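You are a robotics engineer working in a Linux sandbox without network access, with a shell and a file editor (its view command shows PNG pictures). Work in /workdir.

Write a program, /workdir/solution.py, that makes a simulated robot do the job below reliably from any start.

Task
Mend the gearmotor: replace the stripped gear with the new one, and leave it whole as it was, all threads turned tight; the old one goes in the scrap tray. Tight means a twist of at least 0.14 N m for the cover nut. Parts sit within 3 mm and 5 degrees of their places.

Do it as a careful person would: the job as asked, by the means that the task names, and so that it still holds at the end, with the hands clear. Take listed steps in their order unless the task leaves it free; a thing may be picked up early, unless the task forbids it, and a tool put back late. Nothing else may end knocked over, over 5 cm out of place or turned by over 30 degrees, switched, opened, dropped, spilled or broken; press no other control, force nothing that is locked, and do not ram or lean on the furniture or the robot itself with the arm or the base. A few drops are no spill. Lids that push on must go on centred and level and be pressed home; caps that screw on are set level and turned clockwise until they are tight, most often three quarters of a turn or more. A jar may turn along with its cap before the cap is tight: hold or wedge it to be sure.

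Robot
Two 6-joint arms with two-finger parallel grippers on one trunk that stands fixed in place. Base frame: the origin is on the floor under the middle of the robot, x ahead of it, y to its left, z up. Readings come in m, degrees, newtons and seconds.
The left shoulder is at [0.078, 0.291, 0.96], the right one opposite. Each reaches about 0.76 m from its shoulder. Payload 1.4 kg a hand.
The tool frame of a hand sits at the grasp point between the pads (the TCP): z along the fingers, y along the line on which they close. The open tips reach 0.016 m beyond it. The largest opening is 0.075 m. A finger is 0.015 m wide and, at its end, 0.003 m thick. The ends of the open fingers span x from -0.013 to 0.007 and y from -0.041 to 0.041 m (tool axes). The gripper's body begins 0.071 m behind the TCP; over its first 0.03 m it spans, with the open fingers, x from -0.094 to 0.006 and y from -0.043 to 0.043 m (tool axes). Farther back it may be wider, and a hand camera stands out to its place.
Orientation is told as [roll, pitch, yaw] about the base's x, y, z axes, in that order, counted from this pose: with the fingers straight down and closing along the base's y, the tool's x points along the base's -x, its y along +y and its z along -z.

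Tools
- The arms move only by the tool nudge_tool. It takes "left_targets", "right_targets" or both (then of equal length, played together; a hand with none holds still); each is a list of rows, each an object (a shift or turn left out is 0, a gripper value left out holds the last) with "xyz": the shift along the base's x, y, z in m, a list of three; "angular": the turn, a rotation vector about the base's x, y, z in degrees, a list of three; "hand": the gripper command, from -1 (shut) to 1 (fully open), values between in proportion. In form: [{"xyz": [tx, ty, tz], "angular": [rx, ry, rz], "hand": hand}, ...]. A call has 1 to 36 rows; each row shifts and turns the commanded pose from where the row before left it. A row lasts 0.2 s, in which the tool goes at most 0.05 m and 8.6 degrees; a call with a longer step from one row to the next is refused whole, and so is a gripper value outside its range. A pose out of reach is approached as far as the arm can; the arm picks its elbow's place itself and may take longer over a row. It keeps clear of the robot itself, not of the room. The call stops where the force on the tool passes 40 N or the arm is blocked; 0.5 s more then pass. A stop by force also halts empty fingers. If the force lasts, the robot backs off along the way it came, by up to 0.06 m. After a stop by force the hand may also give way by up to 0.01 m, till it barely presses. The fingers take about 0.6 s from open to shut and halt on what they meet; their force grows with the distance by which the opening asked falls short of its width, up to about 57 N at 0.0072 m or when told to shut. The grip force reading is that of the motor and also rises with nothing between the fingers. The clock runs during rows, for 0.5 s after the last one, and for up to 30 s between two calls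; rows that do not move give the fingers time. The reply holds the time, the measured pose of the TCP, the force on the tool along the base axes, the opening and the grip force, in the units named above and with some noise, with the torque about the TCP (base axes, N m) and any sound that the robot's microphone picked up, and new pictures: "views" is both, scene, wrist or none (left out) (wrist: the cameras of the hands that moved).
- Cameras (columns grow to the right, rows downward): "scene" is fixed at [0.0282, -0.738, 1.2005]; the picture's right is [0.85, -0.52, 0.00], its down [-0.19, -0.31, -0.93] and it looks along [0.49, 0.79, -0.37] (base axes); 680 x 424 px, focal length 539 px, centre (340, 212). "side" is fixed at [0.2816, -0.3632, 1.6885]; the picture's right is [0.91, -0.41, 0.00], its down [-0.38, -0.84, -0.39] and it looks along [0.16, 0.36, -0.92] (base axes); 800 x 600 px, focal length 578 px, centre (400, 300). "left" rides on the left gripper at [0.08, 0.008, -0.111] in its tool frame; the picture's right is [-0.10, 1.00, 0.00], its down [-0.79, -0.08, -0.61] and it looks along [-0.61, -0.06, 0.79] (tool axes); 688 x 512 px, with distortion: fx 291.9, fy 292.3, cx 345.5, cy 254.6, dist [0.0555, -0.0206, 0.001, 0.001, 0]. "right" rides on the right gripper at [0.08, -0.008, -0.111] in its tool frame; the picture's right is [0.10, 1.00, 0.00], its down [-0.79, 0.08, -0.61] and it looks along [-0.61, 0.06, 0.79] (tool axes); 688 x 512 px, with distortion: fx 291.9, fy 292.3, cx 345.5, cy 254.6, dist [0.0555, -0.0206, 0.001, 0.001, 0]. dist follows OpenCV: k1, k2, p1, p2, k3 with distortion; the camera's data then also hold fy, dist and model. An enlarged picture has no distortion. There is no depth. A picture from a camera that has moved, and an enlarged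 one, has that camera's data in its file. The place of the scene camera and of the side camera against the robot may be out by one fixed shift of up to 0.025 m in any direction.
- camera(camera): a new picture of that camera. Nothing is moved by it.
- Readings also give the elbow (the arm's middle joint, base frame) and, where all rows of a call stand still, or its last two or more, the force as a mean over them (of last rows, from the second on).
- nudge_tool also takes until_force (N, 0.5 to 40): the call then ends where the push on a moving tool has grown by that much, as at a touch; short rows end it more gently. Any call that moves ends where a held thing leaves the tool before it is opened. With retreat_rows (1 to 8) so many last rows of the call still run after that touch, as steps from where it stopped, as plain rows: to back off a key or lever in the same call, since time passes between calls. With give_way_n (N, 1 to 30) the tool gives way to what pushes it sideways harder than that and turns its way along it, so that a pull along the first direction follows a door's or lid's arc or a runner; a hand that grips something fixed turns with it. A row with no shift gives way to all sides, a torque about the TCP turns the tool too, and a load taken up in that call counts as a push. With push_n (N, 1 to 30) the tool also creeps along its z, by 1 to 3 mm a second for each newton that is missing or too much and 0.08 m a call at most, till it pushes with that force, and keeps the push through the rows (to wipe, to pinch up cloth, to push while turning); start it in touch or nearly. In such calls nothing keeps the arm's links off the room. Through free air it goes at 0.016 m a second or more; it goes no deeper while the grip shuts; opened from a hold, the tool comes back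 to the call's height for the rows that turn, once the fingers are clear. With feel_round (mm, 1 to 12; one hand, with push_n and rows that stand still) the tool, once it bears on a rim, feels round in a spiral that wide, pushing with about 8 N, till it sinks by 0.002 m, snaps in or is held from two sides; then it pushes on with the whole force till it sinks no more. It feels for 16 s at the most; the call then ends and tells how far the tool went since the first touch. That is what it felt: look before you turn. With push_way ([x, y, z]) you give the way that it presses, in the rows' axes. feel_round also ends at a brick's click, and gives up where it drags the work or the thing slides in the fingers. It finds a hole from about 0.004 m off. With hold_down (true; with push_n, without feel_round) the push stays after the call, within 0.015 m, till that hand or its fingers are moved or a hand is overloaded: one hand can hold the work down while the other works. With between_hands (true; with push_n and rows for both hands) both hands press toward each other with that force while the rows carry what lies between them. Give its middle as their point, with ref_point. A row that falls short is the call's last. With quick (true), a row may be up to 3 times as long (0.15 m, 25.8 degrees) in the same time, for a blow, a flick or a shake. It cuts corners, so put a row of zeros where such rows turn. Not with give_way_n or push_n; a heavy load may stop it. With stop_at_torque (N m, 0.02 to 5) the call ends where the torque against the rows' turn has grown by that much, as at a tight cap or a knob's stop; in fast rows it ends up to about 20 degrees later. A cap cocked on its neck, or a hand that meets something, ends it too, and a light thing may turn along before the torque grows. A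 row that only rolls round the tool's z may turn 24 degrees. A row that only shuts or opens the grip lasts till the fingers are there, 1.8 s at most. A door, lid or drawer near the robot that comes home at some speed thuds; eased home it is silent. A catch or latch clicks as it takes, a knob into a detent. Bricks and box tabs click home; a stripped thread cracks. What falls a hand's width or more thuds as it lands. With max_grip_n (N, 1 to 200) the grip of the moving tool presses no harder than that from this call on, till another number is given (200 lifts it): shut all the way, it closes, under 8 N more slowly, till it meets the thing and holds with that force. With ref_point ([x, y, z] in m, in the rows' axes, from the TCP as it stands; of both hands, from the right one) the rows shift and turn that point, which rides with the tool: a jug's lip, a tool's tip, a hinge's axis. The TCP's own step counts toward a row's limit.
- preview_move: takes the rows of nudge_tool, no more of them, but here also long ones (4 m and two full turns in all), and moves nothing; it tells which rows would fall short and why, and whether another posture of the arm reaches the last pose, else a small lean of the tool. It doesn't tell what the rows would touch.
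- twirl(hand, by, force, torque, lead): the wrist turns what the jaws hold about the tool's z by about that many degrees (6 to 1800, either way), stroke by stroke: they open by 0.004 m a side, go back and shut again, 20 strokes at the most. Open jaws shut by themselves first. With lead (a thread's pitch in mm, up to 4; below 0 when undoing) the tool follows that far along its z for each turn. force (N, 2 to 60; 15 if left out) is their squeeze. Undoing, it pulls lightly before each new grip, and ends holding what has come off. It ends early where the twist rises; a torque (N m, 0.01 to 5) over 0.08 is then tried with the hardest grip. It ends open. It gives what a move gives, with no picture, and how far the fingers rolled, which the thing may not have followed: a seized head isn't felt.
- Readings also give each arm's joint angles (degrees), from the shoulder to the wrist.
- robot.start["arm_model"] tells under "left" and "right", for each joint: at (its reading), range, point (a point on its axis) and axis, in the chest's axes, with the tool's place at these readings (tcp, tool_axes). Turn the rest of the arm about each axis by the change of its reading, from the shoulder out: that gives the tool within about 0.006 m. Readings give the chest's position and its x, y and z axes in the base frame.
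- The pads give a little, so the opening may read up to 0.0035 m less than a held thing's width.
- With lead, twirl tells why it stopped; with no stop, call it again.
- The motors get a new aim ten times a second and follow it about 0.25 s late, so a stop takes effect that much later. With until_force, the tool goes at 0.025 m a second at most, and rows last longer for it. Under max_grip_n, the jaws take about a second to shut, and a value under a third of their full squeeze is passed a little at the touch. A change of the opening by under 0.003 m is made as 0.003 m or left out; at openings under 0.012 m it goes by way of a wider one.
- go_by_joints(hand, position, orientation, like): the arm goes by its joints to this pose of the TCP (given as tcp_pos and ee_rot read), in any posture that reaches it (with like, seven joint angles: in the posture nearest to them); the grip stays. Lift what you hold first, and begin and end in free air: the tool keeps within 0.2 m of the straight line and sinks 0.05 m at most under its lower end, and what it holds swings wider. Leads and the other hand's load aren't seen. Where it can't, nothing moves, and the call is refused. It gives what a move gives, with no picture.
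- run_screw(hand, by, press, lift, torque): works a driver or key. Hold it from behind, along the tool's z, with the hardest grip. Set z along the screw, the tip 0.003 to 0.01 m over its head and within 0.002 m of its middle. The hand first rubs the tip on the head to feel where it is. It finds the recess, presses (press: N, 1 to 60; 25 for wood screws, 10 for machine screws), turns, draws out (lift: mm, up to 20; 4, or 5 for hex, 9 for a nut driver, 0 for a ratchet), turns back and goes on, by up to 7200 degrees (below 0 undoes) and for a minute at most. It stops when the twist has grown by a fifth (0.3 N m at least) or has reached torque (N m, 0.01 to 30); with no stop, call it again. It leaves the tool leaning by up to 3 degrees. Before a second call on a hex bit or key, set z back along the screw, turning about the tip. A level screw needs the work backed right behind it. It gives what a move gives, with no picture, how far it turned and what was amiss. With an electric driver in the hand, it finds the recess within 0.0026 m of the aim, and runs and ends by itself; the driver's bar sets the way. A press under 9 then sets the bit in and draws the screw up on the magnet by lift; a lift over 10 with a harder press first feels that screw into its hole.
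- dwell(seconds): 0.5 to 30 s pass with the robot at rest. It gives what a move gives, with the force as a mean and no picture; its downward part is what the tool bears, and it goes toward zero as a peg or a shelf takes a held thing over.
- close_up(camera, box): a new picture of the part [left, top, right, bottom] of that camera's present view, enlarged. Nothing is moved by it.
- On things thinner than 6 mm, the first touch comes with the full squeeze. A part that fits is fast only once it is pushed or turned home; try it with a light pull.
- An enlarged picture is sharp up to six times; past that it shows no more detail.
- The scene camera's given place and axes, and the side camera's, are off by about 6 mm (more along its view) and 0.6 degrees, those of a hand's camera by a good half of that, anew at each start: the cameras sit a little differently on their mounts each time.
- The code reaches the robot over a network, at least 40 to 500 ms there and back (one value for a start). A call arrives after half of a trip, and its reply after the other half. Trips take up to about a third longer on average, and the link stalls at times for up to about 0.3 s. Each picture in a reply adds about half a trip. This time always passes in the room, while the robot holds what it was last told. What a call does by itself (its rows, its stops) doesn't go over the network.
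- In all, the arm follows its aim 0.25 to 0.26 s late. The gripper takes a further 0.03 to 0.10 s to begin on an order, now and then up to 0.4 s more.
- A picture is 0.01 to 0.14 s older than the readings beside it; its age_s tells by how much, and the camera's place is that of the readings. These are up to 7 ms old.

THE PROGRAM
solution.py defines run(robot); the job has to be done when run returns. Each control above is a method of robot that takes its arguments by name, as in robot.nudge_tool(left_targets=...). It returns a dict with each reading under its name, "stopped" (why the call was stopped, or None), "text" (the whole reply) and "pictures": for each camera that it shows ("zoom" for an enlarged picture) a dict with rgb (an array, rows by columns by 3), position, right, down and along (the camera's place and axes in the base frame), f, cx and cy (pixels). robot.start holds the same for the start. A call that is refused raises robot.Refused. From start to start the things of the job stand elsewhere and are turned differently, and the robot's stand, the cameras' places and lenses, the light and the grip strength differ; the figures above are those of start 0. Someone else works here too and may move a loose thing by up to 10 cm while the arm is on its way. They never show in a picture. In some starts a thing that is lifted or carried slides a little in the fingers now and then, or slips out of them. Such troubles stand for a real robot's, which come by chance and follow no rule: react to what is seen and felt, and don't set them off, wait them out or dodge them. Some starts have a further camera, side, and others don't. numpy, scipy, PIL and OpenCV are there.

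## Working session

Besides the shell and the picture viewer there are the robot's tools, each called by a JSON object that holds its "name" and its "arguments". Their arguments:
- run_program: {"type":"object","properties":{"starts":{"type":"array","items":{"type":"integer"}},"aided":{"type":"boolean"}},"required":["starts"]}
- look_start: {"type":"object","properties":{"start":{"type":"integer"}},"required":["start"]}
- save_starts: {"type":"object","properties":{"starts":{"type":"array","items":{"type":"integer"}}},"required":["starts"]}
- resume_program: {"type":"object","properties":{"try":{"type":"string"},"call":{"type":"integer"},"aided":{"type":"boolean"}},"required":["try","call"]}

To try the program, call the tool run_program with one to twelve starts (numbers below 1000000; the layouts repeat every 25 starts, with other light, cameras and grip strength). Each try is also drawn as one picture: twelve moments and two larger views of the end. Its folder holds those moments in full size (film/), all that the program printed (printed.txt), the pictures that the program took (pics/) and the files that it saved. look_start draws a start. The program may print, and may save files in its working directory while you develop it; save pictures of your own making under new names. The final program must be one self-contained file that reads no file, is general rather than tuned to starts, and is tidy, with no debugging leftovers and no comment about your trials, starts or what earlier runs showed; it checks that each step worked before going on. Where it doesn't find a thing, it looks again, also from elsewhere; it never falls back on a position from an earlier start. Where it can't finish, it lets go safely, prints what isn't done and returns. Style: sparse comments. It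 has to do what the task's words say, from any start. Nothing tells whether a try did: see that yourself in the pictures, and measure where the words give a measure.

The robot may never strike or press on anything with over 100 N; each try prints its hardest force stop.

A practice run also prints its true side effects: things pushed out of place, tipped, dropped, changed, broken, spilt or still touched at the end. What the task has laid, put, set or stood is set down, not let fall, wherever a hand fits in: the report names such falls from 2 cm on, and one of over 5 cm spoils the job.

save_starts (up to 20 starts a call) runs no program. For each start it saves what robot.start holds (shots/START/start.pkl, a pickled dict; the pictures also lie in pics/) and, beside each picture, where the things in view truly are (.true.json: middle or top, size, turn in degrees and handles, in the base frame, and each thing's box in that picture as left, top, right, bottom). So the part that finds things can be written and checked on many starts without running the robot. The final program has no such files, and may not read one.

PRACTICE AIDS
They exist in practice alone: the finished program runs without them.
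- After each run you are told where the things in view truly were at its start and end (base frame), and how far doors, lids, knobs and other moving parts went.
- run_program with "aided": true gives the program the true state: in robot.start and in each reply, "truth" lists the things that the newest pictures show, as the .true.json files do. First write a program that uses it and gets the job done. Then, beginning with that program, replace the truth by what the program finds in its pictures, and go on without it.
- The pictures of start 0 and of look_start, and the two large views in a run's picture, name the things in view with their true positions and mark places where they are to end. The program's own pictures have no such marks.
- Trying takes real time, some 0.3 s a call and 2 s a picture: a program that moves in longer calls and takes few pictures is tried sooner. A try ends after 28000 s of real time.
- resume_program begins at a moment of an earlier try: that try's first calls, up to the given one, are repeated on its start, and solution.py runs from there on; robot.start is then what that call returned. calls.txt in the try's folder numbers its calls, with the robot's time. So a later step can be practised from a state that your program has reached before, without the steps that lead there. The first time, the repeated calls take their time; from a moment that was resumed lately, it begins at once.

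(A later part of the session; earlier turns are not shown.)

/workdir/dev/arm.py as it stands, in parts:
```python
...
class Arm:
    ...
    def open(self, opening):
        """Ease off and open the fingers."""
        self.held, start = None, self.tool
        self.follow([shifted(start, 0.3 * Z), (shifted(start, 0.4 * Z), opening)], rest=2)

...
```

```bash
cd /workdir; for d in runs/047_*; do echo "#### $d"; grep -h "^RES\|^Trouble\|Lost\|DONE" $d/printed.txt | cut -c1-420; done
```

```text
#### runs/047_start275
RES first nut undo idle -0.01 start -90.0 -0.07@-86.0 -0.04@-81.0 -0.03@-76.0 -0.03@-71.0 -0.04@-66.0 0.01@-61.0 0.01@-56.0 -0.01@-51.0 0.02@-46.0 end -46.0
RES second nut undo idle -0.02 start -90.0 -0.11@-87.0 -0.11@-82.0 -0.07@-78.0 -0.09@-73.0 -0.02@-68.0 -0.07@-63.0 0.04@-58.0 0.00@-53.0 -0.04@-48.0 end -48.0
RES first nut pitch 30 idle 0.00 dz -0.5 grip 57.1 start -86.0 0.16@-90/18.5 0.15@-95/18.5 0.13@-99/18.5 0.19@-104/18.5 0.25@-109/18.5 0.25@-113/18.5 0.25@-118/18.5 0.32@-121/18.5 0.29@-122/18.5 0.23@-123/18.5 0.18@-123/18.5 0.16@-123/18.5 0.22@-123/18.2 0.28@-124/18.2 0.33@-125/18.5 0.25@-125/18.5 0.23@-126/18.5 -0.03@-126/18.2
RES first nut pitch 30 idle 0.01 dz -0.5 grip 57.1 start -126.0 0.13@-126/18.5 0.22@-126/18.2 0.36@-127/18.5 0.44@-128/18.5 0.25@-128/18.5 0.18@-128/18.5 0.08@-129/18.5 0.18@-129/18.2 0.28@-129/18.2 0.34@-130/18.5 0.32@-130/18.5 0.24@-131/18.5 0.17@-131/18.5 0.20@-131/18.5 0.21@-131/18.2 0.32@-132/18.5 0.27@-133/18.5 0.24@-133/18.5
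RES second nut pitch 30 idle 0.01 dz -1.0 grip 57.4 start -86.0 0.10@-90/18.5 0.08@-95/18.5 0.13@-100/18.5 0.18@-104/18.5 0.12@-106/18.5 0.05@-106/18.5 0.14@-106/18.2 0.24@-109/18.2 0.25@-113/18.2 0.27@-116/18.2 0.31@-120/18.5 0.39@-123/18.5 0.27@-123/18.5 0.22@-124/18.5 0.21@-124/18.5 0.05@-124/18.5 0.19@-124/18.2 0.30@-125/18.5
RES second nut pitch 30 idle 0.02 dz -1.1 grip 57.0 start -125.0 0.31@-126/18.5 0.22@-126/18.5 0.18@-127/18.5 0.04@-127/18.5 0.17@-127/18.2 0.29@-127/18.2 0.38@-128/18.5 0.30@-129/18.5 0.25@-129/18.5 0.20@-129/18.5 0.09@-130/18.5 0.21@-130/18.2 0.26@-130/18.5 0.32@-131/18.5 0.28@-131/18.5 0.19@-132/18.5 0.10@-132/18.5 0.09@-132/18.2
RES first nut undo idle 0.00 start -133.0 -0.28@-132.0 -0.25@-132.0 -0.13@-131.0 -0.16@-131.0 -0.31@-130.0 -0.39@-129.0 -0.40@-125.0 -0.33@-120.0 -0.30@-114.0 -0.24@-109.0 -0.20@-104.0 -0.16@-99.0 end -99.0
#### runs/047_start277
RES first nut undo idle 0.01 start -90.0 -0.08@-86.0 -0.10@-81.0 -0.09@-76.0 -0.07@-71.0 -0.05@-66.0 -0.07@-61.0 -0.06@-55.0 -0.08@-51.0 -0.06@-46.0 end -46.0
RES second nut undo idle 0.01 start -90.0 -0.22@-87.0 -0.15@-82.0 -0.14@-76.0 -0.02@-71.0 -0.05@-66.0 -0.06@-60.0 -0.03@-55.0 -0.05@-50.0 -0.06@-45.0 end -45.0
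RES first nut pitch 20 idle -0.00 dz 0.0 grip 50.3 start -81.0 0.19@-84/18.7 0.26@-89/18.7 0.28@-93/18.7 0.25@-94/19.0 0.19@-95/19.0 0.12@-95/18.7 0.08@-95/18.7 0.20@-95/18.5 0.28@-97/18.7 0.30@-100/18.7 0.25@-101/18.7 0.22@-101/18.7 0.10@-101/18.7 0.11@-101/18.5 0.23@-101/18.2 0.31@-102/18.5 0.27@-102/18.7 0.16@-103/18.7
RES first nut pitch 20 idle -0.00 dz -0.4 grip 50.2 start -103.0 0.14@-103/19.0 0.08@-103/18.7 0.10@-103/18.5 0.28@-103/18.5 0.33@-104/18.7 0.31@-104/18.7 0.25@-105/18.7 0.12@-105/18.7 0.16@-105/18.5 0.27@-105/18.2 0.30@-106/18.5 0.17@-106/18.7 0.17@-106/18.7 0.13@-107/18.7 0.07@-107/18.5 0.18@-107/18.2 0.28@-107/18.5 0.25@-108/18.7
RES second nut pitch 0 idle 0.00 dz 0.2 grip 49.4 start -91.0 0.09@-91/18.7 0.14@-94/18.5 0.14@-97/18.5 0.21@-101/18.5 0.23@-104/18.5 0.24@-108/18.5 0.31@-112/18.7 0.33@-114/18.7 0.21@-115/18.7 0.18@-115/18.7 0.07@-115/18.7 0.04@-115/18.5 0.25@-115/18.2 0.29@-116/18.5 0.31@-117/18.7 0.21@-117/18.7 0.13@-117/18.7 0.11@-117/18.5
RES second nut pitch 0 idle 0.00 dz 0.5 grip 50.0 start -117.0 0.18@-117/18.5 0.27@-118/18.7 0.30@-118/18.7 0.23@-119/18.7 0.20@-119/18.7 0.12@-119/18.7 0.10@-119/18.5 0.26@-120/18.2 0.39@-120/18.5 0.30@-121/18.7 0.22@-121/18.7 0.14@-121/18.7 0.09@-121/18.5 0.18@-121/18.2 0.29@-122/18.5 0.27@-123/18.7 0.25@-123/18.7 0.11@-123/18.7
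RES first nut undo idle -0.04 start -108.0 -0.07@-107.0 -0.06@-107.0 -0.16@-106.0 -0.14@-102.0 -0.11@-97.0 -0.10@-91.0 -0.05@-86.0 -0.05@-81.0 0.00@-76.0 -0.02@-71.0 -0.01@-66.0 0.00@-60.0 end -60.0
RES second nut undo idle -0.00 start -123.0 -0.27@-123.0 -0.18@-122.0 -0.16@-122.0 -0.08@-122.0 -0.16@-121.0 -0.29@-121.0 -0.31@-118.0 -0.25@-113.0 -0.19@-107.0 -0.18@-103.0 -0.11@-97.0 -0.13@-92.0 end -92.0
DONE
#### runs/047_start278
RES first nut undo idle -0.01 start -90.0 -0.09@-86.0 -0.06@-80.0 -0.03@-75.0 -0.06@-70.0 -0.02@-65.0 -0.03@-59.0 -0.03@-54.0 -0.01@-49.0 -0.01@-44.0 end -44.0
RES second nut undo idle -0.02 start -90.0 -0.08@-86.0 -0.11@-82.0 -0.05@-77.0 -0.05@-72.0 -0.01@-67.0 -0.02@-62.0 -0.02@-57.0 0.00@-52.0 0.00@-47.0 end -47.0
Trouble: stopped in row 4 (left hand): the held thing left the tool; the commanded pose is now the measured one.
Trouble: stopped in row 4 (left hand): the held thing left the tool; the commanded pose is now the measured one.
RES first nut pitch 30 idle 0.01 dz 1.5 grip 59.3 start -124.0 0.19@-124/18.6 0.13@-125/18.6 0.21@-125/18.2 0.33@-126/18.6 0.31@-126/18.6 0.32@-127/18.6 0.25@-128/18.6 0.17@-128/18.6 0.19@-128/18.2 0.29@-128/18.2 0.32@-129/18.6 0.34@-130/18.6 0.27@-130/18.6 0.18@-130/18.6 0.11@-131/18.2 0.18@-131/18.2 0.32@-131/18.2 0.28@-132/18.6
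RES first nut pitch 30 idle 0.01 dz 0.1 grip 59.4 start -132.0 0.15@-136/18.6 0.23@-140/18.6 0.24@-145/18.6 0.16@-150/18.6 0.23@-154/19.0 0.25@-154/19.0 0.17@-154/18.6 0.15@-154/18.6 0.29@-154/18.2 0.38@-155/18.6 0.29@-156/18.6 0.22@-156/18.6 0.10@-156/18.2 0.23@-156/18.2 0.33@-156/18.2 -0.16@-156/17.1 -0.05@-156/16.3 0.09@-156/16.0
RES second nut pitch 30 idle 0.02 dz 0.1 grip 60.3 start -90.0 0.07@-94/18.6 0.14@-98/18.6 0.17@-103/18.6 0.20@-107/18.6 0.24@-111/18.6 0.19@-112/18.6 0.14@-112/18.6 0.20@-112/18.2 0.25@-114/18.2 0.32@-118/18.2 0.32@-121/18.2 0.37@-124/18.2 0.36@-125/18.6 0.21@-125/18.6 0.19@-126/18.6 0.14@-126/18.2 0.23@-126/18.2 0.27@-127/18.2
RES second nut pitch 30 idle 0.01 dz 0.3 grip 59.9 start -127.0 0.31@-127/18.6 0.32@-128/18.6 0.19@-128/18.6 0.15@-129/18.6 0.19@-129/18.2 0.26@-129/18.2 0.38@-130/18.2 0.35@-131/18.6 0.30@-131/18.6 0.20@-132/18.6 0.18@-132/18.6 0.12@-132/18.2 0.24@-132/18.2 0.36@-133/18.2 0.29@-134/18.6 0.23@-134/18.6 0.13@-134/18.6 0.15@-134/18.2
RES first nut undo idle 0.00 start -156.0 -0.22@-156.0 -0.18@-155.0 -0.14@-155.0 -0.23@-154.0 -0.39@-153.0 -0.42@-152.0 -0.49@-151.0 -0.34@-150.0 -0.28@-149.0 -0.14@-149.0 -0.21@-148.0 -0.30@-147.0 end -147.0
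RES second nut undo idle -0.03 start -134.0 -0.26@-134.0 -0.34@-133.0 -0.27@-132.0 -0.23@-131.0 -0.12@-130.0 -0.07@-130.0 -0.20@-130.0 -0.29@-128.0 -0.26@-124.0 -0.24@-119.0 -0.18@-114.0 -0.29@-108.0 end -108.0
DONE
#### runs/047_start283
RES first nut undo idle -0.01 start -90.0 -0.09@-86.0 -0.05@-80.0 -0.00@-75.0 -0.05@-70.0 -0.03@-64.0 -0.02@-60.0 -0.04@-54.0 -0.00@-49.0 -0.02@-44.0 end -44.0
RES second nut undo idle -0.01 start -90.0 -0.09@-86.0 0.00@-80.0 -0.04@-75.0 -0.04@-70.0 -0.04@-65.0 -0.04@-60.0 0.00@-55.0 0.04@-50.0 -0.02@-45.0 end -45.0
Trouble: stopped in row 4 (left hand): the held thing left the tool; the commanded pose is now the measured one.
Trouble: stopped in row 3 (left hand): the held thing left the tool; the commanded pose is now the measured one.
Trouble: stopped in row 3 (left hand): the held thing left the tool; the commanded pose is now the measured one.
Trouble: stopped in row 4 (left hand): the held thing left the tool; the commanded pose is now the measured one.
Trouble: stopped in row 4 (left hand): the held thing left the tool; the commanded pose is now the measured one.
Trouble: stopped in row 4 (left hand): the held thing left the tool; the commanded pose is now the measured one.
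Trouble: stopped in row 4 (left hand): the held thing left the tool; the commanded pose is now the measured one.
Trouble: stopped in row 4 (left hand): the held thing left the tool; the commanded pose is now the measured one.
Trouble: stopped in row 3 (left hand): the held thing left the tool; the commanded pose is now the measured one.
Trouble: stopped in row 4 (left hand): the held thing left the tool; the commanded pose is now the measured one.
Trouble: stopped in row 4 (left hand): the held thing left the tool; the commanded pose is now the measured one.
Trouble: stopped in row 4 (left hand): the held thing left the tool; the commanded pose is now the measured one.
    raise Lost(f'the {part.name} could not be dealt with')
arm.Lost: the first nut could not be dealt with
#### runs/047_start286
RES first nut undo idle -0.02 start -90.0 -0.04@-86.0 -0.03@-81.0 -0.03@-76.0 -0.03@-71.0 -0.01@-65.0 -0.02@-60.0 -0.02@-55.0 -0.06@-50.0 -0.01@-45.0 end -45.0
RES second nut undo idle -0.01 start -90.0 -0.14@-90.0 -0.10@-89.0 -0.17@-85.0 -0.17@-80.0 -0.06@-75.0 -0.04@-70.0 -0.03@-64.0 0.02@-59.0 -0.01@-54.0 end -54.0
Trouble: stopped in row 4 (left hand): the held thing left the tool; the commanded pose is now the measured one.
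Trouble: stopped in row 4 (left hand): the held thing left the tool; the commanded pose is now the measured one.
Trouble: stopped in row 4 (left hand): the held thing left the tool; the commanded pose is now the measured one.
Trouble: the fingers missed the first nut.
Trouble: stopped in row 1 (left hand): the held thing left the tool; the commanded pose is now the measured one.
Trouble: stopped in row 4 (left hand): the held thing left the tool; the commanded pose is now the measured one.
Trouble: stopped in row 3 (left hand): the held thing left the tool; the commanded pose is now the measured one.
Trouble: stopped in row 4 (left hand): the held thing left the tool; the commanded pose is now the measured one.
Trouble: stopped in row 4 (left hand): the held thing left the tool; the commanded pose is now the measured one.
Trouble: stopped in row 4 (left hand): the held thing left the tool; the commanded pose is now the measured one.
Trouble: stopped in row 4 (left hand): the held thing left the tool; the commanded pose is now the measured one.
Trouble: stopped in row 3 (left hand): the held thing left the tool; the commanded pose is now the measured one.
    raise Lost(f'the {part.name} could not be dealt with')
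arm.Lost: the first nut could not be dealt with
#### runs/047_start289
RES first nut undo idle -0.01 start -90.0 -0.03@-86.0 -0.02@-80.0 -0.04@-75.0 -0.02@-70.0 -0.01@-65.0 -0.02@-60.0 -0.06@-55.0 -0.01@-50.0 -0.04@-45.0 end -45.0
RES second nut undo idle -0.02 start -90.0 -0.10@-90.0 -0.19@-89.0 -0.12@-84.0 -0.11@-80.0 -0.05@-74.0 -0.06@-70.0 0.02@-64.0 0.01@-59.0 -0.01@-55.0 end -55.0
Trouble: stopped in row 3 (left hand): the held thing left the tool; the commanded pose is now the measured one.
Trouble: stopped in row 1 (left hand): the held thing left the tool; the commanded pose is now the measured one.
Trouble: stopped in row 3 (left hand): the held thing left the tool; the commanded pose is now the measured one.
Trouble: stopped in row 3 (left hand): the held thing left the tool; the commanded pose is now the measured one.
Trouble: the fingers missed the first nut.
Trouble: stopped in row 3 (left hand): the held thing left the tool; the commanded pose is now the measured one.
Trouble: stopped in row 4 (left hand): the held thing left the tool; the commanded pose is now the measured one.
Trouble: stopped in row 4 (left hand): the held thing left the tool; the commanded pose is now the measured one.
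Trouble: stopped in row 4 (left hand): the held thing left the tool; the commanded pose is now the measured one.
Trouble: stopped in row 4 (left hand): the held thing left the tool; the commanded pose is now the measured one.
Trouble: stopped in row 4 (left hand): the held thing left the tool; the commanded pose is now the measured one.
Trouble: stopped in row 4 (left hand): the held thing left the tool; the commanded pose is now the measured one.
    raise Lost(f'the {part.name} could not be dealt with')
arm.Lost: the first nut could not be dealt with
#### runs/047_start290
RES first nut undo idle -0.01 start -90.0 -0.05@-86.0 -0.04@-81.0 -0.09@-75.0 -0.05@-70.0 -0.03@-65.0 -0.01@-61.0 -0.02@-55.0 -0.02@-50.0 -0.03@-45.0 end -45.0
RES second nut undo idle -0.01 start -90.0 -0.16@-86.0 -0.10@-81.0 -0.12@-76.0 -0.06@-71.0 -0.04@-65.0 -0.02@-60.0 -0.03@-55.0 -0.04@-50.0 -0.04@-46.0 end -43.0
Trouble: stopped in row 4 (left hand): the held thing left the tool; the commanded pose is now the measured one.
Trouble: stopped in row 3 (left hand): the held thing left the tool; the commanded pose is now the measured one.
RES first nut pitch 30 idle 0.02 dz -1.1 grip 57.0 start -114.0 0.22@-115/18.5 0.25@-116/18.7 0.12@-116/18.7 0.04@-116/18.6 0.03@-116/18.4 0.20@-116/18.3 0.25@-117/18.4 0.25@-117/18.6 0.16@-118/18.7 0.12@-118/18.7 0.00@-118/18.4 0.03@-118/18.2 0.17@-118/18.2 0.18@-119/18.2 0.19@-119/18.0 0.04@-119/17.4 0.12@-119/17.3 0.12@-120/17.3
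RES first nut pitch 30 idle 0.00 dz -0.6 grip 57.2 start -120.0 0.28@-120/18.3 0.31@-121/18.5 0.26@-121/18.7 0.19@-122/18.7 0.12@-122/18.6 0.04@-122/18.4 0.21@-122/18.3 0.29@-122/18.4 0.27@-123/18.6 0.20@-123/18.7 0.13@-123/18.7 0.04@-123/18.5 0.12@-124/18.2 0.17@-124/18.2 0.28@-124/18.2 0.21@-125/18.0 0.02@-125/17.3 0.08@-125/17.3
RES second nut pitch 40 idle 0.01 dz -1.3 grip 57.0 start -91.0 0.03@-95/18.6 -0.03@-95/18.5 0.04@-95/18.3 0.13@-98/18.2 0.18@-102/18.3 0.16@-106/18.3 0.20@-110/18.3 0.21@-113/18.4 0.18@-116/18.5 0.20@-117/18.6 0.16@-117/18.7 0.05@-117/18.6 0.06@-117/18.3 0.16@-117/18.2 0.17@-117/18.1 0.16@-118/18.1 0.05@-118/17.5 0.05@-118/17.2
Trouble: stopped in row 4 (left hand): the held thing left the tool; the commanded pose is now the measured one.
RES second nut pitch 40 idle 0.02 dz -1.8 grip 56.9 start -114.0 0.12@-114/18.3 0.16@-114/18.4 0.22@-116/18.5 0.21@-116/18.7 0.13@-117/18.7 0.03@-117/18.6 0.06@-117/18.4 0.15@-117/18.3 0.20@-118/18.4 0.21@-118/18.6 0.17@-118/18.7 0.08@-119/18.6 0.02@-119/18.5 0.10@-119/18.2 0.16@-119/18.3 0.19@-119/18.4 0.14@-120/18.5 -0.01@-120/17.9
RES second nut pitch 40 idle 0.02 dz -1.6 grip 57.0 start -120.0 0.03@-120/18.5 0.05@-120/18.3 0.20@-120/18.3 0.23@-121/18.5 0.19@-121/18.7 0.10@-122/18.7 0.14@-122/18.5 0.06@-122/18.3 0.16@-122/18.2 0.21@-122/18.3 0.18@-123/18.5 0.16@-123/18.6 0.05@-123/18.0 0.14@-123/18.2 0.18@-123/18.2 0.14@-124/18.2 0.12@-124/17.9 0.01@-124/16.9
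RES first nut undo idle -0.02 start -125.0 -0.25@-124.0 -0.24@-123.0 -0.17@-122.0 -0.15@-122.0 -0.08@-122.0 -0.07@-121.0 -0.26@-121.0 -0.30@-118.0 -0.26@-113.0 -0.18@-107.0 -0.20@-103.0 -0.13@-97.0 end -97.0
RES second nut undo idle -0.01 start -124.0 -0.09@-124.0 -0.06@-123.0 -0.06@-123.0 -0.11@-123.0 -0.26@-122.0 -0.20@-117.0 -0.17@-112.0 -0.16@-107.0 -0.13@-102.0 -0.10@-96.0 -0.14@-92.0 -0.02@-86.0 end -86.0
DONE
#### runs/047_start291
RES first nut undo idle -0.01 start -135.0 -0.08@-131.0 -0.04@-126.0 -0.05@-121.0 0.00@-116.0 0.00@-111.0 0.04@-106.0 0.00@-101.0 -0.03@-96.0 -0.02@-91.0 end -91.0
RES second nut undo idle 0.00 start -135.0 -0.19@-133.0 -0.17@-129.0 -0.11@-124.0 -0.08@-119.0 -0.08@-113.0 -0.02@-108.0 -0.06@-103.0 -0.04@-98.0 -0.02@-93.0 end -93.0
RES first nut pitch 20 idle -0.01 dz -0.3 grip 50.5 start -119.0 0.07@-123/18.3 0.17@-127/18.3 0.28@-131/18.3 0.27@-135/18.3 0.29@-139/18.5 0.34@-142/18.5 0.34@-146/18.5 0.32@-147/18.7 0.23@-147/18.9 0.23@-147/18.7 0.11@-147/18.5 0.22@-147/18.5 0.29@-148/18.5 0.32@-148/18.7 0.34@-149/18.9 0.20@-149/18.9 0.13@-149/18.7 0.13@-149/18.5
RES first nut pitch 20 idle 0.00 dz 0.4 grip 50.1 start -149.0 0.21@-150/18.3 0.30@-150/18.5 0.30@-151/18.7 0.24@-151/18.9 0.17@-151/18.7 0.09@-151/18.5 0.16@-152/18.3 0.32@-152/18.5 0.28@-153/18.7 0.25@-153/18.9 0.19@-154/18.9 0.09@-154/18.7 0.14@-154/18.5 0.26@-154/18.5 0.35@-155/18.5 0.30@-155/18.7 0.24@-156/18.9 0.12@-156/18.7
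RES second nut pitch 0 idle 0.00 dz 0.1 grip 49.6 start -131.0 0.16@-135/18.7 0.13@-139/18.7 0.19@-144/18.7 0.26@-148/18.7 0.30@-153/18.7 0.33@-157/18.7 0.26@-157/18.9 0.20@-158/18.9 0.10@-158/18.7 0.14@-158/18.5 0.25@-158/18.3 0.39@-159/18.5 0.30@-161/18.7 0.28@-162/18.7 0.21@-162/18.9 0.12@-162/18.7 0.17@-162/18.5 0.27@-163/18.3
RES second nut pitch 0 idle 0.00 dz -0.8 grip 49.9 start -163.0 0.32@-163/18.5 0.32@-164/18.7 0.27@-164/18.9 0.20@-164/18.7 0.13@-165/18.5 0.17@-165/18.3 0.32@-165/18.5 0.35@-166/18.7 0.24@-166/18.9 0.20@-167/18.9 0.14@-167/18.7 0.11@-167/18.5 0.28@-167/18.3 0.35@-168/18.5 0.31@-168/18.7 0.20@-169/18.9 0.12@-169/18.7 0.11@-169/18.5
RES first nut undo idle -0.02 start -156.0 -0.17@-153.0 -0.17@-148.0 -0.13@-143.0 -0.16@-138.0 -0.05@-132.0 -0.03@-127.0 -0.06@-122.0 -0.03@-117.0 0.00@-112.0 -0.01@-107.0 -0.01@-102.0 -0.05@-96.0 end -96.0
RES second nut undo idle -0.02 start -169.0 -0.27@-168.0 -0.34@-167.0 -0.23@-167.0 -0.16@-166.0 -0.10@-166.0 -0.12@-166.0 -0.25@-165.0 -0.30@-164.0 -0.26@-159.0 -0.23@-153.0 -0.14@-148.0 -0.14@-143.0 end -143.0
DONE
#### runs/047_start292
RES first nut undo idle -0.01 start -135.0 -0.06@-131.0 -0.04@-127.0 -0.01@-121.0 -0.03@-116.0 -0.04@-111.0 -0.02@-106.0 -0.01@-101.0 0.03@-96.0 -0.02@-92.0 end -92.0
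RES second nut undo idle -0.04 start -135.0 -0.14@-132.0 -0.10@-127.0 -0.09@-121.0 -0.03@-116.0 0.02@-111.0 0.02@-105.0 0.02@-100.0 0.03@-95.0 0.03@-90.0 end -90.0
Trouble: stopped in row 4 (right hand): the held thing left the tool; the commanded pose is now the measured one.
Trouble: stopped in row 4 (right hand): the held thing left the tool; the commanded pose is now the measured one.
Trouble: stopped in row 4 (right hand): the held thing left the tool; the commanded pose is now the measured one.
Trouble: stopped in row 4 (right hand): the held thing left the tool; the commanded pose is now the measured one.
Trouble: stopped in row 4 (right hand): the held thing left the tool; the commanded pose is now the measured one.
Trouble: stopped in row 3 (right hand): the held thing left the tool; the commanded pose is now the measured one.
Trouble: stopped in row 3 (right hand): the held thing left the tool; the commanded pose is now the measured one.
Trouble: stopped in row 4 (right hand): the held thing left the tool; the commanded pose is now the measured one.
Trouble: the fingers missed the first nut.
Trouble: stopped in row 1 (right hand): the held thing left the tool; the commanded pose is now the measured one.
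Trouble: stopped in row 4 (right hand): the held thing left the tool; the commanded pose is now the measured one.
Trouble: stopped in row 3 (right hand): the held thing left the tool; the commanded pose is now the measured one.
    raise Lost(f'the {part.name} could not be dealt with')
arm.Lost: the first nut could not be dealt with
#### runs/047_start293
RES first nut undo idle -0.01 start -90.0 -0.00@-85.0 -0.06@-80.0 -0.04@-75.0 -0.01@-70.0 -0.04@-64.0 -0.01@-59.0 -0.01@-54.0 -0.02@-49.0 -0.00@-43.0 end -43.0
RES second nut undo idle -0.02 start -90.0 -0.08@-90.0 -0.06@-89.0 -0.03@-89.0 -0.13@-88.0 -0.09@-83.0 -0.07@-78.0 -0.06@-73.0 -0.07@-68.0 -0.03@-63.0 end -63.0
Trouble: stopped in row 4 (left hand): the held thing left the tool; the commanded pose is now the measured one.
Trouble: stopped in row 4 (left hand): the held thing left the tool; the commanded pose is now the measured one.
Trouble: stopped in row 4 (left hand): the held thing left the tool; the commanded pose is now the measured one.
Trouble: stopped in row 3 (left hand): the held thing left the tool; the commanded pose is now the measured one.
RES first nut pitch 30 idle 0.01 dz 0.8 grip 55.6 start -121.0 -0.01@-121/18.6 0.17@-122/18.6 0.23@-122/18.6 0.30@-125/18.6 0.21@-128/18.6 0.22@-129/18.9 0.16@-129/18.6 0.07@-129/18.6 0.13@-129/18.4 0.21@-129/18.4 0.29@-130/18.6 0.19@-130/18.6 0.14@-130/18.6 0.03@-130/18.6 0.10@-130/18.4 0.21@-130/18.4 0.23@-131/18.6 0.26@-131/18.6
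RES first nut pitch 30 idle 0.00 dz 0.5 grip 55.5 start -131.0 0.18@-131/18.9 0.11@-131/18.9 0.01@-131/18.6 0.16@-132/18.4 0.21@-136/18.6 0.28@-136/18.6 0.28@-137/18.9 0.14@-137/18.9 0.13@-137/18.6 0.03@-137/18.6 0.17@-137/18.4 0.30@-138/18.4 0.28@-138/18.6 0.24@-138/18.6 0.09@-139/18.6 0.08@-139/18.6 0.18@-139/18.4 0.26@-139/18.4
RES second nut pitch 30 idle 0.02 dz -0.4 grip 55.8 start -87.0 0.09@-90/18.6 0.05@-91/18.6 0.04@-92/18.4 0.12@-94/18.4 0.15@-98/18.4 0.19@-102/18.4 0.22@-106/18.4 0.23@-110/18.4 0.26@-114/18.4 0.24@-115/18.6 0.15@-115/18.6 0.10@-116/18.6 0.02@-116/18.6 0.04@-116/18.4 0.18@-116/18.4 0.26@-117/18.6 0.21@-117/18.6 0.14@-117/18.6
RES second nut pitch 30 idle 0.04 dz -0.2 grip 55.9 start -117.0 -0.01@-118/18.6 0.04@-118/18.4 0.16@-118/18.4 0.24@-118/18.4 0.20@-119/18.6 0.12@-119/18.6 0.10@-120/18.6 -0.05@-120/18.4 0.07@-120/18.4 0.21@-120/18.4 0.26@-121/18.6 0.21@-121/18.6 0.15@-121/18.6 -0.02@-121/18.6 -0.01@-121/18.4 0.15@-122/18.4 0.18@-122/18.6 0.15@-123/18.6
RES first nut undo idle 0.00 start -139.0 -0.02@-139.0 -0.25@-138.0 -0.30@-137.0 -0.23@-136.0 -0.23@-136.0 -0.09@-135.0 -0.10@-135.0 -0.11@-135.0 -0.25@-134.0 -0.32@-133.0 -0.28@-132.0 -0.15@-132.0 end -132.0
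RES second nut undo idle -0.02 start -123.0 -0.08@-123.0 -0.03@-122.0 -0.11@-122.0 -0.20@-122.0 -0.23@-118.0 -0.21@-114.0 -0.19@-108.0 -0.18@-103.0 -0.09@-98.0 -0.05@-93.0 -0.03@-87.0 -0.09@-82.0 end -82.0
DONE
#### runs/047_start294
RES first nut undo idle -0.01 start -90.0 -0.06@-86.0 -0.04@-80.0 0.00@-75.0 -0.05@-70.0 -0.04@-65.0 -0.01@-60.0 -0.04@-54.0 0.03@-49.0 -0.04@-44.0 end -45.0
RES second nut undo idle -0.02 start -90.0 -0.14@-87.0 -0.08@-82.0 -0.09@-77.0 -0.06@-72.0 -0.02@-68.0 -0.01@-62.0 0.01@-57.0 -0.03@-53.0 0.03@-48.0 end -48.0
RES first nut pitch 10 idle 0.01 dz -0.8 grip 58.3 start -74.0 0.11@-78/18.7 0.21@-83/18.7 0.20@-87/18.7 0.29@-92/18.7 0.28@-96/18.7 0.26@-96/18.8 0.14@-96/18.7 0.09@-96/18.5 0.19@-97/18.2 0.30@-98/18.2 0.38@-101/18.4 0.35@-103/18.5 0.23@-104/18.7 0.22@-104/18.7 0.19@-105/18.6 0.11@-105/18.4 0.24@-105/18.2 0.39@-106/18.4
RES first nut pitch 10 idle 0.00 dz -1.6 grip 58.0 start -106.0 0.30@-106/18.7 0.28@-107/18.8 0.17@-107/18.7 0.10@-107/18.5 0.19@-107/18.4 0.27@-108/18.4 0.30@-109/18.5 0.30@-109/18.7 0.20@-110/18.7 0.17@-110/18.6 0.09@-110/18.4 0.26@-110/18.2 0.35@-111/18.4 0.33@-112/18.6 0.27@-112/18.7 0.18@-113/18.7 0.14@-113/18.5 0.22@-113/18.2
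Trouble: stopped in row 4 (left hand): the held thing left the tool; the commanded pose is now the measured one.
Trouble: stopped in row 2 (left hand): the held thing left the tool; the commanded pose is now the measured one.
Trouble: stopped in row 4 (left hand): the held thing left the tool; the commanded pose is now the measured one.
RES second nut pitch 30 idle 0.00 dz 0.7 grip 58.0 start -121.0 0.11@-121/18.7 0.09@-121/18.5 0.03@-121/18.2 0.26@-121/18.2 0.32@-122/18.4 0.30@-122/18.6 0.19@-123/18.7 0.13@-123/18.6 0.05@-123/18.4 0.18@-123/18.2 0.30@-124/18.4 0.32@-124/18.5 0.22@-125/18.7 0.17@-125/18.7 0.08@-125/18.5 0.13@-125/18.2 0.25@-126/18.2 0.24@-126/18.2
Trouble: stopped in row 4 (left hand): the held thing left the tool; the commanded pose is now the measured one.
Trouble: stopped in row 4 (left hand): the held thing left the tool; the commanded pose is now the measured one.
Trouble: stopped in row 3 (left hand): the held thing left the tool; the commanded pose is now the measured one.
Trouble: stopped in row 4 (left hand): the held thing left the tool; the commanded pose is now the measured one.
Trouble: stopped in row 4 (left hand): the held thing left the tool; the commanded pose is now the measured one.
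Trouble: stopped in row 2 (left hand): the held thing left the tool; the commanded pose is now the measured one.
Trouble: stopped in row 3 (left hand): the held thing left the tool; the commanded pose is now the measured one.
RES second nut pitch 30 idle 0.02 dz 0.5 grip 57.6 start -143.0 -0.04@-143/18.4 0.16@-143/18.2 0.26@-143/18.4 0.32@-144/18.5 0.27@-144/18.7 0.17@-144/18.7 0.10@-144/18.5 0.08@-144/18.2 0.25@-145/18.2 0.34@-145/18.5 0.25@-146/18.7 0.17@-146/18.7 0.09@-146/18.5 0.05@-146/18.2 0.22@-146/18.2 0.46@-146/18.4 0.24@-147/18.6 0.20@-147/18.7
Trouble: stopped in row 4 (left hand): the held thing left the tool; the commanded pose is now the measured one.
Trouble: stopped in row 3 (left hand): the held thing left the tool; the commanded pose is now the measured one.
    raise Lost(f'the {part.name} could not be dealt with')
arm.Lost: the second nut could not be dealt with
#### runs/047_start298
RES first nut undo idle -0.02 start -90.0 -0.05@-86.0 -0.04@-81.0 -0.02@-77.0 -0.01@-72.0 0.02@-66.0 -0.00@-62.0 0.03@-56.0 0.05@-52.0 -0.03@-47.0 end -46.0
RES second nut undo idle 0.00 start -90.0 -0.13@-87.0 -0.12@-82.0 -0.09@-76.0 -0.04@-72.0 -0.03@-66.0 -0.06@-61.0 -0.07@-56.0 -0.02@-52.0 -0.04@-47.0 end -47.0
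Trouble: stopped in row 3 (left hand): the held thing left the tool; the commanded pose is now the measured one.
Trouble: stopped in row 3 (left hand): the held thing left the tool; the commanded pose is now the measured one.
Trouble: stopped in row 4 (left hand): the held thing left the tool; the commanded pose is now the measured one.
RES first nut pitch 40 idle 0.00 dz -1.6 grip 59.0 start -113.0 0.17@-113/18.7 0.15@-114/18.5 0.11@-114/18.4 0.22@-114/18.4 0.28@-114/18.4 0.30@-115/18.5 0.22@-115/18.7 0.18@-116/18.5 0.05@-116/18.4 0.21@-116/18.2 0.23@-116/18.4 0.30@-117/18.5 0.26@-117/18.7 0.19@-118/18.7 0.08@-118/18.5 0.08@-118/18.4 0.23@-118/18.2 0.23@-119/18.0
RES first nut pitch 40 idle 0.00 dz -1.8 grip 58.8 start -119.0 0.26@-119/18.5 0.24@-119/18.7 0.20@-120/18.5 0.09@-120/18.4 0.20@-120/18.4 0.31@-120/18.4 0.31@-121/18.5 0.21@-121/18.7 0.13@-122/18.7 0.26@-122/18.5 0.15@-122/18.4 0.25@-122/18.4 0.28@-123/18.5 0.29@-123/18.7 0.19@-123/18.7 0.11@-123/18.5 0.10@-124/18.4 0.21@-124/18.4
Trouble: stopped in row 4 (right hand): the held thing left the tool; the commanded pose is now the measured one.
Trouble: stopped in row 4 (right hand): the held thing left the tool; the commanded pose is now the measured one.
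Trouble: stopped in row 4 (right hand): the held thing left the tool; the commanded pose is now the measured one.
Trouble: stopped in row 3 (right hand): the held thing left the tool; the commanded pose is now the measured one.
Trouble: stopped in row 4 (right hand): the held thing left the tool; the commanded pose is now the measured one.
Trouble: stopped in row 4 (right hand): the held thing left the tool; the commanded pose is now the measured one.
Trouble: stopped in row 4 (right hand): the held thing left the tool; the commanded pose is now the measured one.
Trouble: stopped in row 4 (right hand): the held thing left the tool; the commanded pose is now the measured one.
Trouble: stopped in row 3 (right hand): the held thing left the tool; the commanded pose is now the measured one.
RES second nut pitch 30 idle 0.01 dz 0.9 grip 59.6 start -155.0 0.26@-156/18.9 0.17@-156/18.7 0.07@-156/18.5 0.13@-156/18.4 0.34@-156/18.4 0.34@-157/18.5 0.32@-157/18.7 0.31@-158/18.7 0.16@-158/18.5 0.11@-158/18.4 0.25@-158/18.4 0.34@-158/18.4 0.41@-159/18.5 0.26@-159/18.7 0.16@-159/18.5 0.04@-159/18.2 0.20@-159/18.2 0.28@-160/18.2
Trouble: stopped in row 2 (right hand): the held thing left the tool; the commanded pose is now the measured one.
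Trouble: stopped in row 2 (right hand): the held thing left the tool; the commanded pose is now the measured one.
Trouble: stopped in row 2 (right hand): the held thing left the tool; the commanded pose is now the measured one.
    raise Lost(f'the {part.name} could not be dealt with')
arm.Lost: the second nut could not be dealt with
```

```bash
cd /workdir; tail -60 runs/047_start283/calls.txt | cut -c1-220; ls runs/047_start283
```

```text
612 931.7 s nudge_tool
613 933.5 s nudge_tool
614 935.1 s nudge_tool
615 936.8 s nudge_tool
616 938.4 s nudge_tool
617 938.7 s camera
618 940.5 s nudge_tool
619 942.1 s nudge_tool
620 942.4 s camera
621 944.2 s nudge_tool
622 944.5 s camera
623 946.3 s nudge_tool
624 946.6 s camera
625 948.4 s nudge_tool
626 948.7 s camera
627 950.5 s nudge_tool
628 950.8 s camera
629 952.5 s nudge_tool
630 952.9 s camera
631 954.6 s nudge_tool
632 955.0 s camera
633 957.2 s nudge_tool
634 958.9 s nudge_tool
635 960.7 s nudge_tool
636 962.9 s nudge_tool
637 963.9 s nudge_tool
638 964.2 s camera
639 966.9 s nudge_tool
640 968.0 s nudge_tool
641 968.3 s camera
642 972.6 s nudge_tool
643 973.7 s nudge_tool
644 974.0 s camera
645 976.5 s nudge_tool
646 978.4 s nudge_tool
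647 979.5 s nudge_tool
648 981.2 s nudge_tool
649 983.0 s nudge_tool
650 984.6 s nudge_tool
651 986.3 s nudge_tool
652 987.9 s nudge_tool
653 988.2 s camera
654 989.6 s nudge_tool
655 991.2 s nudge_tool
656 991.5 s camera
657 993.3 s nudge_tool
658 993.6 s camera
659 995.4 s nudge_tool
660 995.7 s camera
661 997.6 s nudge_tool
662 997.9 s camera
663 999.7 s nudge_tool
664 1000.0 s camera
665 1001.8 s nudge_tool
666 1002.1 s camera
667 1003.9 s nudge_tool
668 1004.2 s camera
669 1006.0 s nudge_tool
670 1006.3 s camera
671 1008.2 s nudge_tool
calls.txt
film.png
printed.txt
solution.py
```

```bash
cd /workdir; cat dev/full.py dev/keep.py; cat dev/parts.py
```

```text
"""Runs the job with logs, and saves the state after each step so that a try can be resumed."""
import job
from job import *
import pickle,traceback,time,os,json
np.set_printoptions(suppress=True,linewidth=220,precision=2,legacy='1.25')
class Counted:
    def __init__(s,robot,n=0): s.robot,s.n,s.start,s.Refused=robot,n,robot.start,robot.Refused
    def __getattr__(s,k):
        f=getattr(s.robot,k)
        def g(**a): s.n+=1; return f(**a)
        return g
def dump(h,name):
    keep=[(a.robot,a.reply) for a in h.arms]; r=h.robot; h.robot=None; w=[a.whole.image for a in h.arms]; cells=h.scene.cells; h.scene.cells=None
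    for a in h.arms: a.robot=a.reply=a.whole.image=None
    pickle.dump(h,open(name,'wb'))
    for a,(x,y),im in zip(h.arms,keep,w): a.robot,a.reply,a.whole.image=x,y,im
    h.robot=r; h.scene.cells=cells
def restore(robot,path):
    o=pickle.load(open('/workdir/runs/'+path,'rb')); h=Job.__new__(Job); h.robot=robot; sc=h.scene=Scene(); h.arms=[]; h.busy=None
    for k in('motor','mat','low','terrain'): setattr(sc,k,getattr(o.scene,k))
    P={p.name:p for p in sc.parts}
    for p in o.scene.parts:
        for k in('seated','T','last','berth','rise','square','decoys','dropped','fallen'): setattr(P[p.name],k,getattr(p,k,False))
    for b in o.arms:
        a=Arm.__new__(Arm); a.__dict__.update(b.__dict__); a.robot=robot; a.note(robot.start); a.held=b.held and P[b.held.name]; h.arms.append(a)
        if b is o.busy: h.busy=a
    return h
def dump_shots():
    pickle.dump(dict(log=LOG),open('log.pkl','wb'))
def run(robot,state=None,first=0,last=99):
    robot=Counted(robot); t0=time.time()
    h=Job(robot) if state is None else restore(robot,state); todo=h.plan()
    try:
        if state is None: h.prepare()
        for k in range(first,min(last+1,len(todo))):
            dump(h,f'state{k}.pkl'); print(f'STEP {k} call {robot.n} real {time.time()-t0:.0f}',flush=True)
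            h.insist(*todo[k])
        print('DONE')
    except Exception: traceback.print_exc(file=__import__('sys').stdout)
    try: h.withdraw()
    except Exception: traceback.print_exc(file=__import__('sys').stdout)
    dump_shots()
    print('\n'*3+'.'*1500)
import os,pickle,copy,cv2
N=[0]
def keep_shot(h,arm,tag,views):
    os.makedirs('shots',exist_ok=True); print('   shot',N[0],tag); small={}
    for v in views:
        if id(v) not in small:
            w=small[id(v)]=copy.copy(v); w.image=None; w.rgb=cv2.imencode('.png',v.rgb,[cv2.IMWRITE_PNG_COMPRESSION,1])[1]
    pickle.dump(dict(tag=tag,views=[small[id(v)] for v in views],eye=arm.eye(),camera=arm.camera,motor=h.scene.motor,held=arm.held and arm.held.name,hold=arm.hold,tool=arm.tool,side=arm.side,
        parts={p.name:(p.seated,h.scene.where(p)) for p in h.scene.parts}),open(f'shots/{N[0]}.pkl','wb')); N[0]+=1
from kin import *
# ---------------------------------------------------------------- the things
# The motor's frame lies on the bench under its middle: u toward the output gear, v across, z up.

BENCH = 740.0
POST, DECK, POST_TOP, STUD_TOP, COVER_TOP, SHAFT_TOP = 98.0, 51.0, 93.0, 106.7, 99.0, 117.0
THREAD, THREAD_START = 0.8, 4.8
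PINS = [(-57.3, 53.0, 68.0), (-31.4, 60.0, 75.0), (-4.9, 67.0, 82.0), (22.5, 74.0, 89.0), (51.3, 81.0, 90.0)]
SHAFT = PINS[4][0]


def frame_solids():
    solids = [block((-130, 130), (-45, 45), (0, 8), STEEL, 1), block((-108, 108), (-26, 26), (46, 51), STEEL, 1),
              Round(-80.4, 0, 5, 51, 58.5, HIDDEN, False)]
    for s in (-1, 1):
        solids += [block((100 * s, 120 * s), (-30, 30), (6, 46), BLUE, 2),
                   block((108 * s, 120 * s), (-30, 30), (46, 51), BLUE, 1.2),
                   Round(POST * s, 0, 5, 51, POST_TOP, STEEL), Round(POST * s, 0, 2.5, POST_TOP, STUD_TOP - 1.5, STEEL)]
        for t in (-1, 1):
            solids += [block((103 * s, 120 * s), (15 * t, 25 * t), (51, 55), BLACK, 1),
                       Round(114 * s, 20 * t, 2.9, 55.9, 56, STEEL), Round(123 * s, 38 * t, 3.4, 8.8, 9, STEEL)]
    for u, seat, top in PINS:
        solids += [Round(u, 0, 4.1, 51, seat, STEEL), Round(u, 0, 2, seat, top - 0.7, STEEL)]
    return solids


class Part:
    """A loose part. The fingertips hold it at a height above its foot, where its neck is so wide.
    Its entry is the height above its seat at which it meets its pin. A round part that was dropped
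    may lie at one of its resting tilts, and is then held across its girth."""

    def __init__(self, name, stuff, solids, home, height, neck, radius, entry=0.0, girth=0.0, rests=()):
        self.name, self.stuff, self.solids, self.home = name, stuff, solids, home
        self.height, self.neck, self.radius, self.entry = height, neck, radius, entry
        self.girth, self.rests = girth, rests
        self.points, self.core = np.vstack([solid.rim() for solid in solids]), solids[0].centre
        self.bore = SHAFT * X if name == 'cover' else np.zeros(3)
        self.middle = min(self.core[2] + 2, 17.0)
        self.seated, self.T, self.last, self.berth = home is not None, None, None, None
        self.rise, self.decoys = 0.0, []
        self.square, self.dropped, self.fallen, self.tight = True, False, False, False

    @property
    def width(self):
        return self.girth if self.fallen else self.neck

    @property
    def at_home(self):
        return self.seated and self.rise < 0.28 * self.entry

    def lose(self, last, dropped=False):
        """It has to be looked for, beginning at its last pose."""
        self.last, self.T, self.seated, self.dropped = last, None, False, self.dropped or dropped

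    def canted(self, by):
        """How it comes to lie when fingers that lean sideways by an angle shut on it."""
        return pose(Z * self.height, rot(X * by)) @ pose(-Z * self.height)

    def lyings(self, point):
        """The poses other than upright in which it might lie on a point."""
        for tilt in (17, *self.rests * self.dropped) if self.rests else ():
            for azimuth in range(0, 360, {17: 60, 180: 360}.get(tilt, 30)):
                T = pose(point, rot(rot(Z * azimuth) @ X * tilt)) @ pose(-self.core)
                yield shifted(T, Z * (point[2] - apply(T, self.points)[:, 2].min()))


def gear(name, stuff, pin, radius, pinion=12.0):
    u, seat, top = PINS[pin]
    metal = stuff in (STEEL, BRASS)
    solids = [Round(0, 0, radius, 0, 4.9, SHADE) if metal else Round(0, 0, radius, 0, 5, stuff)]
    bore = stuff if metal else SHADE
    if metal:  # only their faces have their own colour, the flanks mirror the mat
        solids += [Round(0, 0, radius, 4.9, 5, stuff, False), Round(0, 0, radius - 0.1, -0.05, 0, stuff, False)]
    solids += [Round(0, 0, 2.2, -0.1, 0, bore, samples=24)]
    if u == SHAFT:
        solids += [Round(0, 0, 7.1, 5, 11, stuff), Round(0, 0, 3, 11, 35.3, stuff), Round(0, 0, 2.2, 35.9, 36, stuff)]
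        return Part(name, stuff, solids, pose([u, 0, seat]), 20, 6, radius, top - seat, 2 * radius - 2, (122,))
    solids += [Round(0, 0, pinion / 2 + 1, 5, 14.9, stuff, False), Round(0, 0, 2.2, 14.9, 15, bore, samples=24)]
    return Part(name, stuff, solids, pose([u, 0, seat]), 6, pinion, radius, top - seat, 2 * radius - 2, (142, 180))


def cover():
    rib = block((-60, 30.1), (-4.1, 4.1), (4, 16), STEEL, 1.2)
    rib.sharp = True
    solids = [block((-108, 108), (-14, 14), (0, 6), STEEL), rib, Round(SHAFT, 0, 8, 6, 11, BRASS),
              Round(SHAFT, 0, 3.5, 10.95, 11.05, SHADE), *(Round(u, 0, 3, 5.95, 6.05, MAT) for u in (-POST, POST))]
    return Part('cover', STEEL, solids, pose([0, 0, POST_TOP]), 7.5, 8, 109, SHAFT_TOP - POST_TOP)


def nut(name, u):
    solids = [Round(0, 0, *sizes, BRASS) for sizes in ((10, 4.4, 12.8), (6, 0, 4.4), (2.5, 12.9, 13), (3.4, -0.1, 0))]
    return Part(name, BRASS, solids, pose([u, 0, COVER_TOP]), 4.5, 20, 10, STUD_TOP - COVER_TOP, 20, (48, 90, 180))


def tray():
    walls = [block((-65, 65), (44 * s, 50 * s), (0, 35), RED) for s in (-1, 1)]
    walls += [block((59 * s, 65 * s), (-50, 50), (0, 35), RED) for s in (-1, 1)]
    return Part('scrap tray', RED, walls + [block((-65, 65), (-50, 50), (0, 4), RED, tracked=False)], None, 0, 0, 82)


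def finger_solids(width, calibrating=False):
    """The gripper in the tool frame, as the hand camera sees it."""
    tip = [(4.5, 0.1, 16), (-5.8, 0.1, 16), (4.5, 1.9, 16), (-5.8, 1.9, 16), (6, 0.1, 14.5), (6, 2.4, 14.5),
           (6, -0.2, -8), (6, 6.4, -8), (-22.1, -0.2, -8), (-22.1, 4, -8)]
    root = [(7, -0.7, -3), (7, 7, -3), (-20, -0.7, -3), (-20, 7, -3),
            (7, 0, -55), (7, 38, -48), (-92, 0, -55), (-92, 38, -48)]
    solids = [block((-96, 10), (-48, 48), (-150, -53), HIDDEN, tracked=False)]
    stuff = BLACK if calibrating else HIDDEN
    for s in (-1, 1):
        solids += [Hull((np.array(tip) + Y * width / 2) * [1, s, 1], stuff, tracked=calibrating),
                   Hull((np.array(root) + Y * width / 2) * [1, s, 1], HIDDEN, tracked=False)]
    return solids


def hand_clearance(T, opening, points):
    """The least distance of points from the hand at a pose."""
    p = apply(inv(T), points)
    p = p[(norm(p - [-10, 0, -60], axis=1) < 190)]
    if not len(p):
        return 60.0
    beside = np.c_[p[:, 0], np.abs(p[:, 1]) - opening / 2, p[:, 2]]
    return min(60.0, *(s.distance(beside).min() for s in FINGER), *(s.distance(p).min() for s in HAND))


FINGER = finger_solids(0.0)[-2:]
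HAND = [block((-96, 10), (-48, 48), (-240, -53), HIDDEN), block((55, 110), (-30, 30), (-150, -95), HIDDEN)]
HAND_POINTS = np.vstack([solid.points for solid in FINGER + HAND])
STAND = block((-100, 172), (-444, 444), (803, 865), HIDDEN, tracked=False)  # the plate that carries the arms
```

```bash
cd /workdir; cat > /tmp/wo.py <<'E'
import glob,re
for d in sorted(glob.glob('runs/047_*')):
    s=''.join({'nudge_tool':'n','camera':'c'}.get(l.split()[-1],'x') for l in open(d+'/calls.txt') if l[0].isdigit() or l.strip()[0].isdigit())
    print(d,[len(m.group(0))//2-1 for m in re.finditer(r'ncn(?:nc){3,}',s)])
E
python /tmp/wo.py; grep -h "stroke" runs/047_start283/printed.txt runs/047_start286/printed.txt runs/047_start289/printed.txt runs/047_start292/printed.txt | sort | uniq -c
```

```text
runs/047_start275 [9, 9, 18, 18, 18, 18, 12, 6]
runs/047_start277 [9, 9, 18, 18, 18, 18, 12, 12]
runs/047_start278 [9, 9, 13, 8, 18, 18, 18, 18, 12, 12]
runs/047_start283 [9, 9, 12, 8, 15, 16, 9, 12, 5, 6, 7, 10, 7, 8]
runs/047_start286 [9, 9, 14, 9, 9, 10, 7, 7, 9, 8, 10, 9, 6]
runs/047_start289 [9, 9, 10, 9, 10, 4, 5, 3]
runs/047_start290 [9, 9, 9, 10, 18, 18, 18, 8, 18, 18, 12, 12]
runs/047_start291 [9, 9, 18, 18, 18, 18, 12, 12]
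runs/047_start292 [9, 9, 12, 7, 8, 9, 15, 10, 11, 10, 11, 10, 7]
runs/047_start293 [9, 9, 12, 11, 7, 9, 18, 18, 18, 18, 12, 12]
runs/047_start294 [9, 9, 18, 18, 13, 9, 8, 18, 17, 10, 10, 6, 12, 8, 8, 18, 15, 9]
runs/047_start298 [9, 9, 11, 15, 9, 18, 18, 14, 16, 8, 9, 5, 6, 9, 6, 10, 18, 15, 9, 14]
      2    stroke left 0 -117 113
      2    stroke left 0 -131 104
      2    stroke left 10 -112 108
      1    stroke left 10 -147 73
      1    stroke left 10 -147 78
      2    stroke left 20 -106 59
     12    stroke left 30 -111 89
      2    stroke left 30 -95 50
     12    stroke left 40 -87 83
     12    stroke left 40 -92 88
      2    stroke right 0 -110 125
      1    stroke right 10 -70 115
      1    stroke right 10 -75 115
     12    stroke right 40 -60 105
```

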